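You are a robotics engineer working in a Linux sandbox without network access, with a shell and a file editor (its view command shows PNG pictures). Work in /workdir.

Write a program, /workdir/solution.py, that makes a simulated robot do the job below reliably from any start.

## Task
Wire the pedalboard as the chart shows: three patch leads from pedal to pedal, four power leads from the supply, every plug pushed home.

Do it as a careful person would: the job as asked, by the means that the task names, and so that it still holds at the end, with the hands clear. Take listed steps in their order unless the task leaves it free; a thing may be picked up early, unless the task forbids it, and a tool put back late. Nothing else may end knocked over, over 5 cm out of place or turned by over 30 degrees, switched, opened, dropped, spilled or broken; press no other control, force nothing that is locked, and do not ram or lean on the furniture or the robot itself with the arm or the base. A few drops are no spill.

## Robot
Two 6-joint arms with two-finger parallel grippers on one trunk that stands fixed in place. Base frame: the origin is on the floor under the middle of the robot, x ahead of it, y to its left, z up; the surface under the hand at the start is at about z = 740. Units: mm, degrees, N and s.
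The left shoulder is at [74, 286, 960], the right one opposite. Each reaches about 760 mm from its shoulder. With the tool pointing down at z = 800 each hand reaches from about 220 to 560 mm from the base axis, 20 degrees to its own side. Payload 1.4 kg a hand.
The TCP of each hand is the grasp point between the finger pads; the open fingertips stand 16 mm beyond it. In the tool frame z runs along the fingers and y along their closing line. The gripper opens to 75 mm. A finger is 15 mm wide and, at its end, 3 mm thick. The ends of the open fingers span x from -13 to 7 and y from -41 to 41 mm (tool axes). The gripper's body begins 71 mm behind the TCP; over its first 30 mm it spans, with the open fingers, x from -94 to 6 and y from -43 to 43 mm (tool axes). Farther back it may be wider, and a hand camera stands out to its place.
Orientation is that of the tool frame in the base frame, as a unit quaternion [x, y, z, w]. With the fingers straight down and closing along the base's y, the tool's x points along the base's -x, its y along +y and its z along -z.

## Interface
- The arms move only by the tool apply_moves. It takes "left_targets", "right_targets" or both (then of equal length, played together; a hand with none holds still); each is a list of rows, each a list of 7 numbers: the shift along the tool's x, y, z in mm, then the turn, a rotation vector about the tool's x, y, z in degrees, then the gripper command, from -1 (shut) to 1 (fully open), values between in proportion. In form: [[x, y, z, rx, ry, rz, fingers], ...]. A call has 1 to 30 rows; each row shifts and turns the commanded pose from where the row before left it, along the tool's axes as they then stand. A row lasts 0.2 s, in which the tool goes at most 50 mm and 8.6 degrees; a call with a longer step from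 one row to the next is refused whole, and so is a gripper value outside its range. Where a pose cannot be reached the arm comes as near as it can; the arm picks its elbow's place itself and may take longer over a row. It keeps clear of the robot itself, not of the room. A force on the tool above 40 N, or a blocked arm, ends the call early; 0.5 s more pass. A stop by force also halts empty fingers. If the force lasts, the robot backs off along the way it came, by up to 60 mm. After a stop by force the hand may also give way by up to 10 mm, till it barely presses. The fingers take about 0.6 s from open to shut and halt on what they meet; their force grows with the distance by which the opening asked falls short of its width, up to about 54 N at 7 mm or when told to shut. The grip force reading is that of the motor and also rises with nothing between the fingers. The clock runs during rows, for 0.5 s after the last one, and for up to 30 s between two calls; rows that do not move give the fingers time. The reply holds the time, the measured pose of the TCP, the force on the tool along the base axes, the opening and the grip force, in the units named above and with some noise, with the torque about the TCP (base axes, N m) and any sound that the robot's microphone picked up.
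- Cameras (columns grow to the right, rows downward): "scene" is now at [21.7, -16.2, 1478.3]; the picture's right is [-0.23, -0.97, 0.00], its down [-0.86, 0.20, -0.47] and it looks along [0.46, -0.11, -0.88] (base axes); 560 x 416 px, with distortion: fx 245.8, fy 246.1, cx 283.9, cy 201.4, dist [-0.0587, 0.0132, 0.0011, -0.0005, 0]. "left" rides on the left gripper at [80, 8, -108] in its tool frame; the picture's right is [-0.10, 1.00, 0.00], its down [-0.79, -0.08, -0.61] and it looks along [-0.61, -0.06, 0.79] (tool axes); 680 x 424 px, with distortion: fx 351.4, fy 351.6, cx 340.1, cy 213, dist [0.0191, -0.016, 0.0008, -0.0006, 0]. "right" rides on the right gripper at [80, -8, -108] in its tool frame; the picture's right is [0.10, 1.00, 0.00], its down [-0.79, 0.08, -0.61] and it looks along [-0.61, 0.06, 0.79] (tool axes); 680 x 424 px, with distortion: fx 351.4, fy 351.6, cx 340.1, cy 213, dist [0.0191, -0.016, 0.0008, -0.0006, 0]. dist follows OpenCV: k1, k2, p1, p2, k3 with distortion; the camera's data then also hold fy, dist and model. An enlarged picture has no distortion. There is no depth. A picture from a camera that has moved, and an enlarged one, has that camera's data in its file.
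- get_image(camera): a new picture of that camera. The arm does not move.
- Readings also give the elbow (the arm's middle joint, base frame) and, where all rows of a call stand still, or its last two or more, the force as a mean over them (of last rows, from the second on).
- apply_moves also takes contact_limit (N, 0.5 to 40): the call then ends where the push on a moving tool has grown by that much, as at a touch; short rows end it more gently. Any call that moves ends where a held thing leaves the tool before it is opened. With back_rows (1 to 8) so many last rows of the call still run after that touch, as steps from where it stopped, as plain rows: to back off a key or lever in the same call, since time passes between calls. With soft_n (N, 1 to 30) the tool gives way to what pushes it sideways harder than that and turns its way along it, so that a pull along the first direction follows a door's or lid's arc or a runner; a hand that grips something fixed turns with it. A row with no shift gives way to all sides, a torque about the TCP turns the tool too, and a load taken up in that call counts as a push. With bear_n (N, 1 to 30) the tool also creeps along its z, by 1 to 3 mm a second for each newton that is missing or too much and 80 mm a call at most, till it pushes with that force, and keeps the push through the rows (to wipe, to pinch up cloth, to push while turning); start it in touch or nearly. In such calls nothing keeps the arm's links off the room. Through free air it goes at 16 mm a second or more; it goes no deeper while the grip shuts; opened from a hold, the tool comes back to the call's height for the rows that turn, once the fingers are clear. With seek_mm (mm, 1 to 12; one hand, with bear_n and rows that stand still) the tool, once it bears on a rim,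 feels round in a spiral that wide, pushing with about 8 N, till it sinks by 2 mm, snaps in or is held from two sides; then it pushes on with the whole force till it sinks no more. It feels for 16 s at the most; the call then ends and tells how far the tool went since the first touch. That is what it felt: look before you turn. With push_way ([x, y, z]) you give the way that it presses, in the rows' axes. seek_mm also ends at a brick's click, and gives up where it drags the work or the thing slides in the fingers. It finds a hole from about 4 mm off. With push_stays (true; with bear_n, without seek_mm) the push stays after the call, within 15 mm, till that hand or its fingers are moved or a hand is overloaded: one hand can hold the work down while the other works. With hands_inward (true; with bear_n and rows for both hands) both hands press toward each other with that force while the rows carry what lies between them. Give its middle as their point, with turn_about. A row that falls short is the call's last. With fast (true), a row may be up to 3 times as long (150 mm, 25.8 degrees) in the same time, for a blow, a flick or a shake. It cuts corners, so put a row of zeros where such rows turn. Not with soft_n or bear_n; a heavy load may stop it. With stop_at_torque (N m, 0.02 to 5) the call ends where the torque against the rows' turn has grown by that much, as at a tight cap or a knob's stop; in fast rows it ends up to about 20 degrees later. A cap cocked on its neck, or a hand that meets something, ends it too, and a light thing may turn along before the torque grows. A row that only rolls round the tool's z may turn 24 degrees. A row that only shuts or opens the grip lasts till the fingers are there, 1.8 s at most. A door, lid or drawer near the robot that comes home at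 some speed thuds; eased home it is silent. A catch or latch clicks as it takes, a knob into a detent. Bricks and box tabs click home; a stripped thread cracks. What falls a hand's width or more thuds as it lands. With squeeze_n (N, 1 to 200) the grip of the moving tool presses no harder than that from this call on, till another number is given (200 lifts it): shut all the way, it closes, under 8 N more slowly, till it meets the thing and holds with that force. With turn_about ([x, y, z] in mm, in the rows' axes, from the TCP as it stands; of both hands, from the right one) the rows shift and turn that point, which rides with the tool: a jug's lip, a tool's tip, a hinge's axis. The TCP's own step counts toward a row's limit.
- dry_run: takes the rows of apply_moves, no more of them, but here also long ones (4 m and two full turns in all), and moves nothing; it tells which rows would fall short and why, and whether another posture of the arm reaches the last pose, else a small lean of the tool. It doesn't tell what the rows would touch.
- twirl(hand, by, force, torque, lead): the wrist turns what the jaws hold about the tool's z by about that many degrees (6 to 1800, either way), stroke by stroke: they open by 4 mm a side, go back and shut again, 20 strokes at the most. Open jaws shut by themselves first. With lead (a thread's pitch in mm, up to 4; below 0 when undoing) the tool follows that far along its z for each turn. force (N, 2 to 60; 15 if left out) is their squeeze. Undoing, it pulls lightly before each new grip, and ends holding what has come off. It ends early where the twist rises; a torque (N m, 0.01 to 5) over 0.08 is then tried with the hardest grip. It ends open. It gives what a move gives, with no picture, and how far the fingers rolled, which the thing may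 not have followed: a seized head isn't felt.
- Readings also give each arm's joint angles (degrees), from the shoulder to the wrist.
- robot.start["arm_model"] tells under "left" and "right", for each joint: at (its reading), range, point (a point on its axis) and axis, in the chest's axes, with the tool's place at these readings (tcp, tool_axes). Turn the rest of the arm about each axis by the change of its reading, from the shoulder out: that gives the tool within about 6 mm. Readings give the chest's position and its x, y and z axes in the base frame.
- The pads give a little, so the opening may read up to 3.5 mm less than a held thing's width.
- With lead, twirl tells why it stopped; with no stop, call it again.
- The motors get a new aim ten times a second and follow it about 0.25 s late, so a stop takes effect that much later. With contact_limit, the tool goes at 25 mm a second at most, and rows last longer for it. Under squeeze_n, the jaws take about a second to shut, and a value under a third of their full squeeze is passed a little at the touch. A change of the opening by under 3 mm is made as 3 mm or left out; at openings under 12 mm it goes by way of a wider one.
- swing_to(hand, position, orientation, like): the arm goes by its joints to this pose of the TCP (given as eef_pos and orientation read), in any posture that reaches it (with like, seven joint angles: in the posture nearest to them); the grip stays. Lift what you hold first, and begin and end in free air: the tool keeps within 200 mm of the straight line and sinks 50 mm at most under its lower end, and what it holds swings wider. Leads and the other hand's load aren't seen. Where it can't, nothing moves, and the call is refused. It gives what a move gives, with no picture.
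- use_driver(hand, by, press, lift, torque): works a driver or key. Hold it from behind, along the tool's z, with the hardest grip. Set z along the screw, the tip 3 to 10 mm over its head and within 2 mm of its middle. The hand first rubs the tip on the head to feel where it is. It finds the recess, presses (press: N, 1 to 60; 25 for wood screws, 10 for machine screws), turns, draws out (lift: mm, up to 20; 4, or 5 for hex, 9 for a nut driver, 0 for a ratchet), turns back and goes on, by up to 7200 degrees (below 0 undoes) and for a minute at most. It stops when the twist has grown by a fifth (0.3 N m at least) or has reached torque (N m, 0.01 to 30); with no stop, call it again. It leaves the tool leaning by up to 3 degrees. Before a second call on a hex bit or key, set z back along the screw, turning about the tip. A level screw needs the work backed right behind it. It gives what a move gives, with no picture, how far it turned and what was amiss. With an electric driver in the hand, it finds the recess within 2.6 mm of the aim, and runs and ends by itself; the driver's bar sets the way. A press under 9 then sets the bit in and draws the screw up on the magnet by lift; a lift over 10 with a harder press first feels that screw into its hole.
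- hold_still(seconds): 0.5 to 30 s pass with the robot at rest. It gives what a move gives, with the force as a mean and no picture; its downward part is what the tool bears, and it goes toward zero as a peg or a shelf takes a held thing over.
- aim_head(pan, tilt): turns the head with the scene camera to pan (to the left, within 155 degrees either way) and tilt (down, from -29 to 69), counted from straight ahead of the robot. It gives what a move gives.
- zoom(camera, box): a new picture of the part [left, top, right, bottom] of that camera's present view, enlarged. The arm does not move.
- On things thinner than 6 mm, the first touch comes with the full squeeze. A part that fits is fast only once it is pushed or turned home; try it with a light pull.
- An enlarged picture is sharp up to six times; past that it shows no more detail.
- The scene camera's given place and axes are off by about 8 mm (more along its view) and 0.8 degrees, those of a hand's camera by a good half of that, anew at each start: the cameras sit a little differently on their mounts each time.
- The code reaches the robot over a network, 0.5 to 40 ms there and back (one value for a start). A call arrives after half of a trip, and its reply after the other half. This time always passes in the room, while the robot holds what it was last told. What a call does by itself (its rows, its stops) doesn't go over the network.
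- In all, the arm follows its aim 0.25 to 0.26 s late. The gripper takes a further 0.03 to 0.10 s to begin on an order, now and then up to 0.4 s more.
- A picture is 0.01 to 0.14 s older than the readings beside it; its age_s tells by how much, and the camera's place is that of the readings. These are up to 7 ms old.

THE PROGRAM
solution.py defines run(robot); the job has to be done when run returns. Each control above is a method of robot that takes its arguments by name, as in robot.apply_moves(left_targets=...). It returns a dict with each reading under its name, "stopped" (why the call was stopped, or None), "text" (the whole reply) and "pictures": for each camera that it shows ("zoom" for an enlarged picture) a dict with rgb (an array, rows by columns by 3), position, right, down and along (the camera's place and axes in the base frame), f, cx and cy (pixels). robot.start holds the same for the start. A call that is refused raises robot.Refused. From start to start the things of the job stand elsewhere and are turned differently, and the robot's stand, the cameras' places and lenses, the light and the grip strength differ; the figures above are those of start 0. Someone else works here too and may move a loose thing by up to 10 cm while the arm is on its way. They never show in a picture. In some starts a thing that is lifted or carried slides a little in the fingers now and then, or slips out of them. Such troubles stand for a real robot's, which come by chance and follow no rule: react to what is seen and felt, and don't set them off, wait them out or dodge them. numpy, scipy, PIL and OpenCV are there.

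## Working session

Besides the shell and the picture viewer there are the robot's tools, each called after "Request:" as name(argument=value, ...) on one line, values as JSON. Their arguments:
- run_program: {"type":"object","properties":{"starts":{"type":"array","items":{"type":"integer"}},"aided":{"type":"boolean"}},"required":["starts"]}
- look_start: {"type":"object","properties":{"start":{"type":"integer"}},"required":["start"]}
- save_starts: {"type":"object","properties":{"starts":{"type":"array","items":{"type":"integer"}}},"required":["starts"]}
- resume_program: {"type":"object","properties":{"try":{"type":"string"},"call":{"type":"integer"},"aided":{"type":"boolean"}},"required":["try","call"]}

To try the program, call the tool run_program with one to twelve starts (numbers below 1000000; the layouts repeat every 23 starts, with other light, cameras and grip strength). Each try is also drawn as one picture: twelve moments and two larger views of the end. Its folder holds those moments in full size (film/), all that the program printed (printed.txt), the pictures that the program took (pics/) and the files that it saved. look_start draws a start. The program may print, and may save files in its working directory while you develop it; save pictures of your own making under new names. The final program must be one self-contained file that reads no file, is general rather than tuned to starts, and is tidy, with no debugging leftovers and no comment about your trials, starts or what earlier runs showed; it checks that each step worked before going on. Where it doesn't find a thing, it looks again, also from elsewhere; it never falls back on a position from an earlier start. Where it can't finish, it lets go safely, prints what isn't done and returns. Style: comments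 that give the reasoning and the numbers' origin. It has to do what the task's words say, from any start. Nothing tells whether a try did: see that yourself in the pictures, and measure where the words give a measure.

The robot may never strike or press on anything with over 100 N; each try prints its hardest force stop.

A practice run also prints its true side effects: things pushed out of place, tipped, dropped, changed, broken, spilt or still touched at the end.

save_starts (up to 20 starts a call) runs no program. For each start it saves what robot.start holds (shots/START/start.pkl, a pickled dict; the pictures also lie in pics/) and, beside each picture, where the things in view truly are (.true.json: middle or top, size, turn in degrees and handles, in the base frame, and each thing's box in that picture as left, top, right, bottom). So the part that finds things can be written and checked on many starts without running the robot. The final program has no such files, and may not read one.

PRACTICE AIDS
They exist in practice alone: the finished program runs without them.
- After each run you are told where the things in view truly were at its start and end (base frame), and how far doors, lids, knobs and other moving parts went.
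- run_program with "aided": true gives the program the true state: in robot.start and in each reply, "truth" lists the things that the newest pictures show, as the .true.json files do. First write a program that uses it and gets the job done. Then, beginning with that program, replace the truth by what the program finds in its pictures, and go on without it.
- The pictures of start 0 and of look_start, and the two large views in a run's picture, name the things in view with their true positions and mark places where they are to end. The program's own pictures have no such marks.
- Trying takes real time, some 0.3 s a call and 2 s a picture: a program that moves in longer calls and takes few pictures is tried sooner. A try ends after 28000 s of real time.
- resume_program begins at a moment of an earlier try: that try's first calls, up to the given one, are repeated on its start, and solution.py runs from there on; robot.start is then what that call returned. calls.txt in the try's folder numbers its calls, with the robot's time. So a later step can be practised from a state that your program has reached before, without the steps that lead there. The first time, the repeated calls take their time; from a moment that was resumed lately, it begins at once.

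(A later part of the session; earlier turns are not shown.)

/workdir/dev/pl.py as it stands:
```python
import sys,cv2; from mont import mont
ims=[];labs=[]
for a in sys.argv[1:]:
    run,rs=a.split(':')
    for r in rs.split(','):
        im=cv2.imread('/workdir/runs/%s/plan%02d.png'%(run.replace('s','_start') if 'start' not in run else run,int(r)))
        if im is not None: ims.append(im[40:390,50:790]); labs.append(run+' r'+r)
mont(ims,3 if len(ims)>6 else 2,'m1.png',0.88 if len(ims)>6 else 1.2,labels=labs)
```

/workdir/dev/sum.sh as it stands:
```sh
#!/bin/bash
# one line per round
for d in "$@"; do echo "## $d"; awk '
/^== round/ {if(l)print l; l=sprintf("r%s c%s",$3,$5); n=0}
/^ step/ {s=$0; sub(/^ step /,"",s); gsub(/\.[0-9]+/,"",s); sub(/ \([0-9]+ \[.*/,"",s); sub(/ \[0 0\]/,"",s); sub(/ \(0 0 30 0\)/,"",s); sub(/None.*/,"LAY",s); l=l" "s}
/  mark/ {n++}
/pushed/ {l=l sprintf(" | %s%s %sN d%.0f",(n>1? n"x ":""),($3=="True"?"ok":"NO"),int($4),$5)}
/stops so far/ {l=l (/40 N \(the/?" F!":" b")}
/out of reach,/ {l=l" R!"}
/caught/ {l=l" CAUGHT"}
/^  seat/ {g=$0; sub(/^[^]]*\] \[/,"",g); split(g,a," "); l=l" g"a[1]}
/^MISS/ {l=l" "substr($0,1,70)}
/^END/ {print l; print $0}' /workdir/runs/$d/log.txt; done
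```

View /workdir/dev/m1.png

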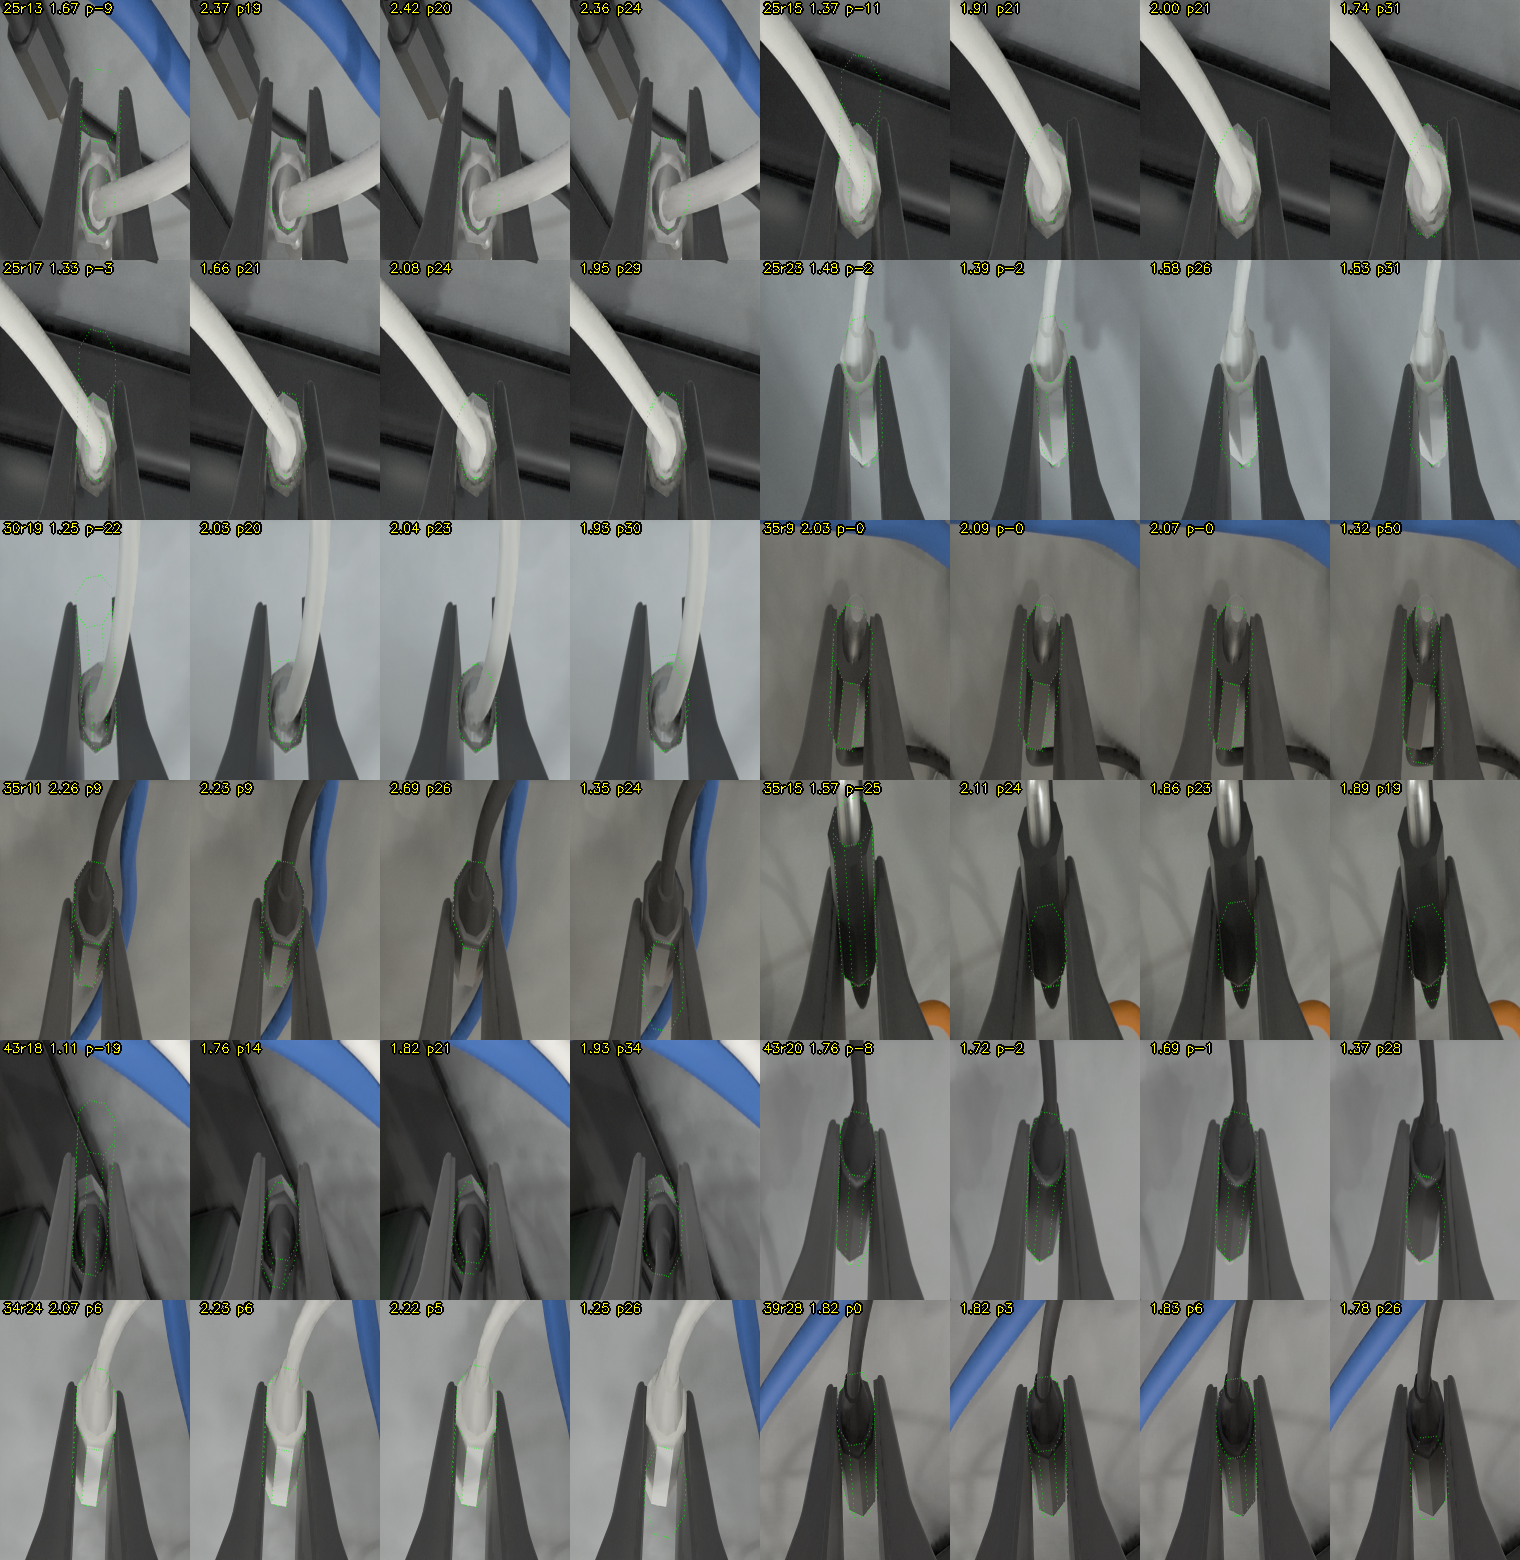

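```bash
cd /workdir/dev; cat fc.py; python fc.py white,black 042 046 047 | cut -c1-170
```

```text
import re,sys,glob
num=lambda s:[float(x) for x in re.findall(r'-?\d+\.?\d*',s)]
for d in sorted(sum([glob.glob(f'/workdir/runs/{a}_start*') for a in sys.argv[2:]],[])):
    R=open(d+'/log.txt').read().split('== round ')[1:]
    for i,b in enumerate(R):
        m=re.search(r'^ step \S+ (\w+) \[(.*?)\] (\S+) (\w+) \((.*?)\) \[.*?\] (\w+ \w+) \((\d+) \[(.*?)\] \[(.*?)\] (\S+)\)',b,re.M)
        if not m or m[1] not in sys.argv[1] or 'MISS' in b: continue
        for j in (1,2):
            if i+j>=len(R): continue
            a=re.search(r'^ lead %s %s (\d+) \((.*)\)'%(m[1],m[6]),R[i+j],re.M)
            if a:
                h=re.search(r'hover .* z (\S+) \[(.*?)\] (\S+)',R[i+j]); st=re.search(r'^ step (\S+).*',R[i+j],re.M)
                print(d[-12:].ljust(12),'r%-2d'%(i+1),m[1],m[6].ljust(9),'from',[round(x) for x in num(m[2])],round(float(m[3])),'w',m[7],[round(x) for x in num(m[8])],'fc',[round(x) for x in num(m[9])],round(float(m[10])),'is',[round(x) for x in num(a[2])[:3]],'|',*( [h[1],num(h[2])[1],h[3]] if h else ['--']),'LAY' if st and 'None' in st[0] else ''); break
s/042_start0 r8  black REVERB 9V from [-124, -111] -92 w 10 [-130, -116] fc [-197, -87] 95 is [-174, -126, 60] | -0.86 -1.2 2.40 
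s/042_start0 r11 white DELAY 9V  from [-60, 30] -96 w 7 [-105, -24] fc [-166, -8] 119 is [-112, 12, 86] | 2.18 15.2 2.06 
s/042_start0 r13 black DRIVE 9V  from [-170, 62] -98 w 10 [-130, 116] fc [-197, 87] -95 is [-194, 101, -80] | -0.99 0.3 1.97 
s/042_start0 r16 white supply 2  from [-91, -291] -93 w 4 [-105, 43] fc [-179, 71] 120 is [-159, 1, 94] | 0.59 0.6 2.31 
s/042_start1 r9  black REVERB 9V from [-91, -249] -96 w 10 [-130, -116] fc [-197, -87] 95 is [-184, -137, 69] | -1.26 -0.5 2.23 
s/042_start1 r12 white DELAY 9V  from [-135, -61] 89 w 5 [-105, -80] fc [-179, -53] 120 is [-180, -68, 111] | 1.81 7.1 2.23 
s/042_start1 r14 black DRIVE 9V  from [-71, 319] 81 w 10 [-130, 116] fc [-197, 87] -95 is [-198, 134, -86] | -1.23 -0.2 1.61 
s/042_start1 r16 white PHASE 9V  from [-24, 333] 76 w 4 [-105, 109] fc [-179, 81] -120 is [-182, 169, 110] | 0.13 0.2 2.20 LAY
/046_start11 r10 black supply 4  from [-133, -216] -100 w 10 [-130, -171] fc [-197, -201] -95 is [-199, -197, -85] | -0.92 -1.6 2.76 
/046_start11 r12 black DRIVE 9V  from [-81, 346] 77 w 10 [-130, 116] fc [-197, 87] -95 is [-209, 117, -88] | -0.22 0.1 2.41 
/046_start11 r14 white DELAY 9V  from [-185, -244] -103 w 11 [-130, -24] fc [-176, -19] 124 is [-187, -49, 123] | 0.98 4.6 2.05 
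s/046_start3 r9  black REVERB 9V from [-99, 32] 97 w 7 [-105, -74] fc [-171, -45] 92 is [-107, -15, 66] | 8.91 -2.0 2.54 
s/046_start3 r11 white DELAY 9V  from [-74, -272] -74 w 4 [-105, -109] fc [-179, -81] 120 is [-162, -137, 93] | 0.17 0.3 2.41 
s/046_start3 r13 black DRIVE 9V  from [-244, 306] 97 w 10 [-130, 116] fc [-197, 87] -95 is [-231, 123, -96] | -1.00 -0.3 2.72 
s/046_start3 r15 white PHASE 9V  from [-141, 119] -88 w 2 [-80, 52] fc [-148, 22] -101 is [-166, 58, -86] | -0.00 0.6 2.14 
s/046_start5 r9  white DELAY 9V  from [-147, -153] 115 w 4 [-105, -109] fc [-179, -81] 120 is [-186, -115, 112] | -0.45 0.1 2.25 
s/046_start5 r11 white PHASE 9V  from [-98, 299] 95 w 5 [-105, 80] fc [-179, 53] -120 is [-156, 114, 42] | 6.92 5.8 1.75 LAY
s/046_start5 r15 black REVERB 9V from [-93, -336] -89 w 10 [-130, -116] fc [-197, -87] 95 is [-196, -150, 70] | -0.72 -1.8 2.29 
s/046_start5 r17 black DRIVE 9V  from [-168, 173] 107 w 10 [-130, 116] fc [-197, 87] -95 is [-228, 116, -105] | -0.51 -1.4 2.26 
/047_start25 r9  white DELAY 9V  from [-71, -15] 90 w 2 [-80, -52] fc [-148, -22] 101 is [-72, -11, 66] | -- 
/047_start25 r20 black supply 4  from [-33, -305] -88 w 3 [-80, -214] fc [-141, -243] -77 is [-136, -217, -61] | -0.51 0.3 2.28 
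/047_start25 r22 white PHASE 9V  from [-31, 305] 89 w 3 [-80, 24] fc [-152, -5] -113 is [-158, 12, -109] | 3.87 -2.9 1.74 
/047_start25 r24 black supply 1  from [-69, 168] 100 w 2 [-80, 171] fc [-136, 199] 61 is [-144, 139, 47] | -0.31 0.1 2.21 LAY
/047_start27 r8  white PHASE 9V  from [-163, 51] -122 w 4 [-105, 109] fc [-179, 81] -120 is [-168, 122, -82] | 0.01 0.5 2.17 
/047_start27 r10 black supply 4  from [-95, -231] -89 w 3 [-80, -214] fc [-141, -243] -77 is [-133, -215, -60] | -2.10 -1.7 2.73 
/047_start27 r12 white DELAY 9V  from [-152, -311] -108 w 4 [-105, -109] fc [-179, -81] 120 is [-186, -134, 116] | 2.70 19.9 1.95 
/047_start27 r14 black DRIVE 9V  from [-151, 287] 92 w 10 [-130, 116] fc [-197, 87] -95 is [-196, 159, -68] | -1.19 0.2 2.46 
/047_start29 r8  white DELAY 9V  from [-174, -93] 83 w 5 [-105, -80] fc [-179, -53] 120 is [-186, -73, 116] | 0.92 0.2 2.18 
/047_start29 r10 white PHASE 9V  from [-26, 294] 83 w 4 [-105, 109] fc [-179, 81] -120 is [-174, 140, 111] | -0.18 1.3 2.59 LAY
/047_start29 r13 black DRIVE 9V  from [-114, 278] 82 w 10 [-130, 116] fc [-197, 87] -95 is [-214, 111, -93] | -1.09 -0.1 2.65 
/047_start29 r15 black supply 4  from [-82, -344] -84 w 3 [-80, -214] fc [-141, -243] -77 is [-135, -213, -66] | -0.75 0.5 2.27 
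/047_start30 r9  black REVERB 9V from [-67, -251] -73 w 10 [-130, -116] fc [-197, -87] 95 is [-190, -144, 75] | -0.40 -0.2 2.07 
/047_start30 r11 white PHASE 9V  from [-113, 269] 91 w 5 [-105, 80] fc [-179, 53] -120 is [-161, 120, -78] | -- 
/047_start30 r22 black DRIVE 9V  from [-60, 164] 85 w 10 [-130, 116] fc [-197, 87] -95 is [-200, 106, -81] | -1.20 -0.3 2.28 
/047_start30 r25 white DELAY 9V  from [-174, -71] 131 w 8 [-130, -109] fc [-210, -87] 146 is [-202, -105, 133] | 0.85 0.7 2.20 
/047_start33 r8  white DELAY 9V  from [-135, -116] 97 w 4 [-105, -109] fc [-179, -81] 120 is [-190, -105, 115] | 1.18 1.4 2.37 
/047_start33 r10 white PHASE 9V  from [-106, 271] 81 w 4 [-105, 109] fc [-179, 81] -120 is [-161, 135, 53] | 4.51 24.8 2.27 LAY
/047_start33 r13 black REVERB 9V from [-39, -308] -86 w 10 [-130, -116] fc [-197, -87] 95 is [-192, -147, 71] | -0.42 -0.5 2.47 
/047_start33 r15 black DRIVE 9V  from [-154, 281] 88 w 10 [-130, 116] fc [-197, 87] -95 is [-227, 120, -104] | -1.40 -1.5 2.58 
/047_start34 r10 black supply 4  from [-133, -216] -101 w 10 [-130, -171] fc [-197, -201] -95 is [-199, -198, -85] | -1.35 -1.7 2.58 
/047_start34 r12 white DELAY 9V  from [-186, -243] -104 w 3 [-80, -24] fc [-152, 5] 113 is [-164, -40, 102] | 0.94 4.0 2.28 
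/047_start34 r14 black DRIVE 9V  from [-81, 346] 77 w 10 [-130, 116] fc [-197, 87] -95 is [-207, 111, -88] | -0.72 -0.0 2.13 
/047_start34 r16 white PHASE 9V  from [47, 361] 61 w 4 [-105, 109] fc [-179, 81] -120 is [-184, 160, 113] | 0.90 -0.1 2.46 LAY
/047_start35 r8  black REVERB 9V from [-52, 0] 91 w 3 [-80, -74] fc [-141, -45] 77 is [-89, -49, 69] | 3.69 2.1 0.89 
/047_start35 r12 white supply 2  from [-78, 292] 89 w 2 [-80, 100] fc [-148, 130] 101 is [-147, 119, 87] | 0.17 0.6 1.85 
/047_start35 r14 black supply 1  from [-92, 188] 114 w 7 [-105, 214] fc [-171, 243] 92 is [-123, 167, 39] | -5.63 -1.6 0.76 
/047_start35 r20 white DELAY 9V  from [-82, -319] -86 w 4 [-105, -109] fc [-179, -81] 120 is [-176, -110, 97] | 0.03 0.3 1.79 
/047_start36 r10 black DRIVE 9V  from [-32, -68] -74 w 7 [-105, 74] fc [-171, 45] -92 is [] | -- LAY
/047_start36 r19 white PHASE 9V  from [-64, 303] 95 w 5 [-105, 80] fc [-179, 53] -120 is [-171, 123, 118] | 3.25 -0.4 1.48 LAY
/047_start36 r22 white DELAY 9V  from [-110, -303] -92 w 4 [-105, -109] fc [-179, -81] 120 is [-187, -114, 111] | 0.14 0.2 2.30 
/047_start36 r24 black REVERB 9V from [-64, 67] 102 w 3 [-80, -74] fc [-141, -45] 77 is [] | -- LAY
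/047_start39 r18 black REVERB 9V from [-55, 69] 85 w 7 [-105, -74] fc [-171, -45] 92 is [-117, -25, 73] | -1.78 -1.7 2.59 
/047_start39 r20 white DELAY 9V  from [-130, -325] -92 w 4 [-105, -109] fc [-179, -81] 120 is [-182, -137, 108] | 0.86 8.3 2.38 
/047_start39 r22 white PHASE 9V  from [-30, 316] 77 w 4 [-105, 109] fc [-179, 81] -120 is [-184, 151, 115] | 0.09 0.3 2.41 LAY
/047_start39 r25 black DRIVE 9V  from [-99, 22] -80 w 7 [-105, 74] fc [-171, 45] -92 is [] | -- LAY
/047_start43 r8  white DELAY 9V  from [-141, -72] 80 w 4 [-105, -109] fc [-179, -81] 120 is [-191, -88, 120] | 1.34 0.7 1.93 
/047_start43 r10 white PHASE 9V  from [-69, 302] 84 w 4 [-105, 109] fc [-179, 81] -120 is [] | -- LAY
/047_start43 r14 black DRIVE 9V  from [-149, 302] 87 w 10 [-130, 116] fc [-197, 87] -95 is [-210, 134, -83] | -0.77 0.1 2.57 
/047_start43 r20 black REVERB 9V from [-111, -63] 106 w 10 [-130, -116] fc [-197, -87] 95 is [-170, -142, 15] | -0.76 -0.0 1.91 
/047_start45 r8  black DRIVE 9V  from [-123, 178] 101 w 10 [-130, 116] fc [-197, 87] -95 is [-187, 144, -87] | -0.65 0.6 2.70 
/047_start45 r10 white DELAY 9V  from [-135, -114] 90 w 4 [-105, -109] fc [-179, -81] 120 is [-189, -103, 115] | -0.33 0.3 2.44 
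/047_start45 r12 black REVERB 9V from [-49, -318] -80 w 10 [-130, -116] fc [-197, -87] 95 is [-194, -143, 72] | -0.60 -0.5 2.34 
/047_start45 r14 white PHASE 9V  from [-138, 195] -107 w 4 [-105, 109] fc [-179, 81] -120 is [] | -- LAY
```

```bash
cd /workdir/dev; python pl.py 047s42:1,2,4,6,7,10 047s39:1,7,11; ./sum.sh 047_start39 | cut -c1-150 | head -20; python fc.py orange,blue 042 046 047 | cut -c3-130
```

```text
## 047_start39
r1 c27 9 orange [-177 122] -91 left DRIVE OUT | ok 13N d32
r2 c76 8 orange [-192 237] 170 left (180 0 -20 0) LAY
r3 c99 0 orange [-162 129] -131 left PHASE IN  | ok 15N d33
r4 c143 9 orange [-193 -267] -94 right REVERB IN | ok 10N d31
r5 c182 1 orange [-174 -141] 138 right (-8 0 20 0) DELAY OUT  | ok 15N d32
r6 c226 17 blue [-227 -196] -90 right (0 -15 20 0) DELAY IN | ok 13N d31
r7 c270 16 blue [-222 106] 87 left TUG 81 (180 -25 30 0) LAY
r8 c288 19 blue [-237 87] 98 left TUG 81 (180 -25 20 0) LAY
r9 c306 21 blue [-245 87] 104 right TUG 96 (0 -25 30 0) LAY
r10 c324 23 blue [-251 83] 107 right TUG 96 (0 -25 30 0) LAY
r11 c342 25 blue [-244 86] 102 right TUG 96 (0 -25 30 0) LAY
r12 c360 27 blue [-255 81] 110 right TUG 96 (0 -25 30 0) LAY
r13 c378 29 blue [-247 83] 104 right TUG 96 (0 -25 30 0) LAY
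r14 c396 11 blue [-228 7] 108 right (0 -25 30 0) PHASE OUT  MISS the fingers closed at 0.0 mm, not on the plug alone
r15 c412 17 blue [-296 52] 135 right TUG 126 (180 0 -20 0) LAY
r16 c432 4 blue [-180 141] 98 right (-8 0 30 0) PHASE OUT  | NO 12N d24
r17 c470 g-7.6 | ok 15N d31
r18 c491 3 black [-55 68] 84 right REVERB 9V | ok 13N d11
r19 c540 4 black [-117 -25] 72 right [-30 0] supply 4  | ok 10N d11
042_start0 r1  orange DRIVE OUT from [-179, 299] 74 w 6 [-72, 302] fc [-193, 206] -142 is [-193, 194, -169] | 1.32 8.5 1.87 
042_start0 r3  orange REVERB IN from [-216, -222] -96 w 0 [-120, -215] fc [-181, -142] 142 is [-186, -164, 150] | 2.05 7.2 2.17 
042_start0 r6  blue DELAY IN  from [-234, -29] -92 w 0 [-126, -80] fc [-201, 168] 114 is [-225, 129, 113] | 1.31 0.4 1.62 
042_start1 r1  orange DRIVE OUT from [-151, 327] 81 w 0 [-98, 250] fc [-186, 186] -142 is [-180, 156, -146] | 0.68 8.2 1.98 
042_start1 r3  orange REVERB IN from [-156, 7] 76 w 3 [-72, -272] fc [-166, -151] 142 is [-191, -243, -167] | 0.55 7.0 1.82 LAY
042_start1 r6  blue DELAY IN  from [-272, -185] -97 w 6 [-72, -196] fc [-233, 80] 108 is [-242, 98, 102] | 1.03 0.9 2.01 
46_start11 r2  orange DRIVE OUT from [-188, -101] -94 w 0 [-111, 108] fc [-181, 142] -142 is [-176, 277, 145] | 1.07 6.1 2.37 LA
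46_start11 r5  blue DELAY IN  from [-261, -88] -99 w 0 [-135, -100] fc [-204, 167] 111 is [-214, 138, 110] | 1.60 -0.1 2.01 
46_start11 r7  orange DELAY OUT from [-143, 368] 96 w 0 [-96, 11] fc [-181, -98] 142 is [-193, -159, 171] | 2.51 6.6 2.06 LAY
046_start2 r3  orange DRIVE OUT from [-137, 96] -72 w 4 [-72, 282] fc [-151, 159] -152 is [-192, 238, 169] | 8.64 6.1 2.29 LAY
046_start2 r6  orange DELAY OUT from [-143, -85] 77 w 0 [-96, -140] fc [-184, -225] -142 is [-178, -224, -149] | -1.19 0.6 2.33 
046_start2 r19 blue PHASE OUT from [-151, 43] 111 w 0 [-98, 85] fc [-86, -208] -85 is [-123, -150, -78] | -0.16 1.0 2.20 
046_start3 r1  orange REVERB IN from [-163, -252] -83 w 0 [-102, -226] fc [-181, -142] 142 is [-180, -152, 146] | 2.02 8.6 2.25 
046_start3 r3  orange DRIVE OUT from [-198, 251] 100 w 1 [-72, 282] fc [-161, 158] -142 is [-179, 154, -147] | 2.33 8.2 2.15 LAY
046_start3 r6  blue PHASE OUT from [-269, 127] 98 w 0 [-138, 113] fc [-222, -154] -112 is [-229, -112, -110] | -0.63 0.7 2.22 
046_start5 r1  orange REVERB IN from [-201, -309] -91 w 0 [-115, -244] fc [-190, -173] 142 is [-182, -155, 149] | 1.55 8.6 2.08 
046_start5 r3  orange DRIVE OUT from [-216, 267] 94 w 0 [-120, 230] fc [-183, 148] -143 is [-184, 166, -153] | 3.70 8.9 2.06 LAY
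046_start5 r6  blue PHASE OUT from [-250, 99] 92 w 5 [-72, 106] fc [-227, -151] -118 is [-233, -108, -114] | 1.79 0.8 1.87 
47_start25 r1  orange DRIVE OUT from [-137, 96] -72 w 4 [-72, 282] fc [-151, 159] -152 is [-192, 236, 170] | 3.35 5.6 2.43 LAY
47_start25 r4  orange DELAY OUT from [-143, -84] 78 w 0 [-96, -140] fc [-184, -224] -142 is [-192, -173, -180] | -- LAY
47_start25 r7  blue PHASE OUT from [-181, 57] 97 w 0 [-108, 90] fc [-144, -195] -98 is [-176, -138, -96] | 1.66 0.7 2.08 
47_start27 r1  orange DRIVE OUT from [-209, 277] 84 w 1 [-72, 282] fc [-184, 174] -142 is [-186, 169, -154] | 0.47 8.0 2.13 
47_start27 r3  orange REVERB IN from [-192, -228] -89 w 1 [-72, -282] fc [-160, -157] 142 is [-185, -163, 151] | 2.13 7.7 2.32 L
47_start27 r6  blue DELAY IN  from [-241, -152] -87 w 1 [-72, -176] fc [-228, 103] 118 is [-231, 109, 101] | 0.25 0.9 1.59 
47_start29 r1  orange DRIVE OUT from [-172, 241] 86 w 0 [-105, 222] fc [-181, 142] -142 is [-180, 158, -149] | 1.37 8.7 2.20 
47_start29 r3  orange REVERB IN from [-226, -266] -97 w 0 [-124, -230] fc [-185, -151] 145 is [-187, -160, 153] | 3.04 8.1 2.53 
47_start29 r6  blue DELAY IN  from [-256, -177] -93 w 6 [-72, -196] fc [-229, 82] 107 is [-245, 83, 100] | 0.92 0.4 1.70 
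47_start30 r1  blue PHASE OUT from [-264, 233] 98 w 0 [-136, 148] fc [-218, -77] -80 is [-221, -114, -104] | -0.41 0.9 1.86 
47_start30 r4  orange REVERB IN from [-148, -234] -86 w 0 [-97, -219] fc [-181, -142] 142 is [-181, -155, 148] | 2.00 6.4 2.08 
47_start30 r6  orange PHASE IN  from [-215, 65] -95 w 0 [-120, 134] fc [-192, 200] 144 is [-186, 219, 158] | 1.71 8.1 2.06 LAY
47_start33 r1  orange REVERB IN from [-148, -250] -66 w 4 [-72, -282] fc [-154, -154] 142 is [-192, -196, 169] | 2.63 8.4 2.29 L
47_start33 r4  blue DELAY IN  from [-184, -159] -77 w 0 [-109, -124] fc [-219, 154] 96 is [-220, 133, 110] | 2.08 0.4 1.77 
47_start33 r6  orange DRIVE OUT from [-187, 299] 92 w 0 [-110, 241] fc [-188, 161] -142 is [-182, 159, -149] | 1.68 8.7 2.36 
47_start34 r1  orange DRIVE OUT from [-188, -101] -94 w 0 [-111, 108] fc [-181, 142] -142 is [-176, 278, 145] | 2.01 6.6 2.33 LA
47_start34 r4  blue DELAY IN  from [-261, -89] -99 w 0 [-135, -100] fc [-203, 167] 111 is [-214, 138, 109] | 1.73 0.1 2.04 
47_start34 r7  orange DELAY OUT from [-143, 368] 96 w 0 [-96, 11] fc [-181, -98] 142 is [-194, -160, 171] | 2.24 6.9 1.88 LAY
47_start35 r1  orange DELAY OUT from [-140, -109] 82 w 0 [-95, -148] fc [-181, -238] -142 is [-179, -225, -149] | 5.70 7.3 1.95 
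47_start35 r4  orange PHASE IN  from [-151, 58] -81 w 0 [-98, 132] fc [-190, 199] 142 is [-181, 230, 151] | 1.72 9.6 2.09 
47_start35 r6  blue DELAY IN  from [-199, -109] -87 w 5 [-72, -106] fc [-210, 163] 113 is [-214, 141, 108] | 0.75 0.8 1.66 
47_start36 r1  orange DELAY OUT from [-160, -98] 78 w 0 [-101, -145] fc [-184, -231] -142 is [-183, -216, -154] | 5.02 8.0 2.01 
47_start36 r4  blue PHASE OUT from [-215, 172] 91 w 0 [-120, 128] fc [-208, -143] -88 is [-209, -123, -104] | 0.01 1.2 1.93 
47_start36 r7  orange PHASE IN  from [-174, 107] -79 w 0 [-106, 148] fc [-184, 231] 144 is [-186, 218, 158] | 2.17 7.1 1.93 LAY
47_start39 r1  orange DRIVE OUT from [-177, 122] -92 w 4 [-72, 282] fc [-151, 160] -153 is [-192, 238, 170] | 2.93 3.6 2.46 LAY
47_start39 r4  orange REVERB IN from [-193, -268] -95 w 0 [-112, -231] fc [-181, -142] 142 is [-174, -142, 139] | 1.97 8.6 2.19 
47_start39 r6  blue DELAY IN  from [-228, -196] -91 w 6 [-72, -196] fc [-212, 90] 102 is [-223, 101, 94] | -- LAY
47_start42 r1  orange REVERB IN from [-168, 214] 93 w 0 [-104, -70] fc [-181, -142] 142 is [-194, -198, 173] | 3.46 7.8 2.48 LAY
47_start42 r6  orange DRIVE OUT from [-200, -300] -98 w 0 [-115, 41] fc [-181, 142] -142 is [-127, 281, 83] | 1.69 7.5 2.51 LAY
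47_start43 r1  orange REVERB IN from [-206, -227] -89 w 0 [-117, -217] fc [-181, -142] 142 is [-183, -160, 150] | 0.83 8.3 2.00 
47_start43 r3  orange DRIVE OUT from [-199, 259] 83 w 0 [-114, 228] fc [-184, 149] -147 is [-186, 168, -154] | 2.77 7.2 2.13 LAY
47_start43 r6  blue PHASE OUT from [-234, 221] 88 w 0 [-126, 144] fc [-241, -94] -90 is [-241, -103, -115] | -0.66 0.4 1.96 
47_start45 r1  blue PHASE OUT from [-262, 204] 97 w 0 [-135, 138] fc [-225, -108] -82 is [-225, -113, -101] | 1.06 0.1 2.04 
47_start45 r3  orange REVERB IN from [-152, -230] -85 w 0 [-99, -218] fc [-181, -142] 142 is [-182, -157, 150] | 1.62 8.6 2.36 
47_start45 r5  orange DRIVE OUT from [-204, 246] 92 w 0 [-116, 223] fc [-181, 142] -142 is [-184, 164, -150] | 0.97 7.2 2.15 LAY
```

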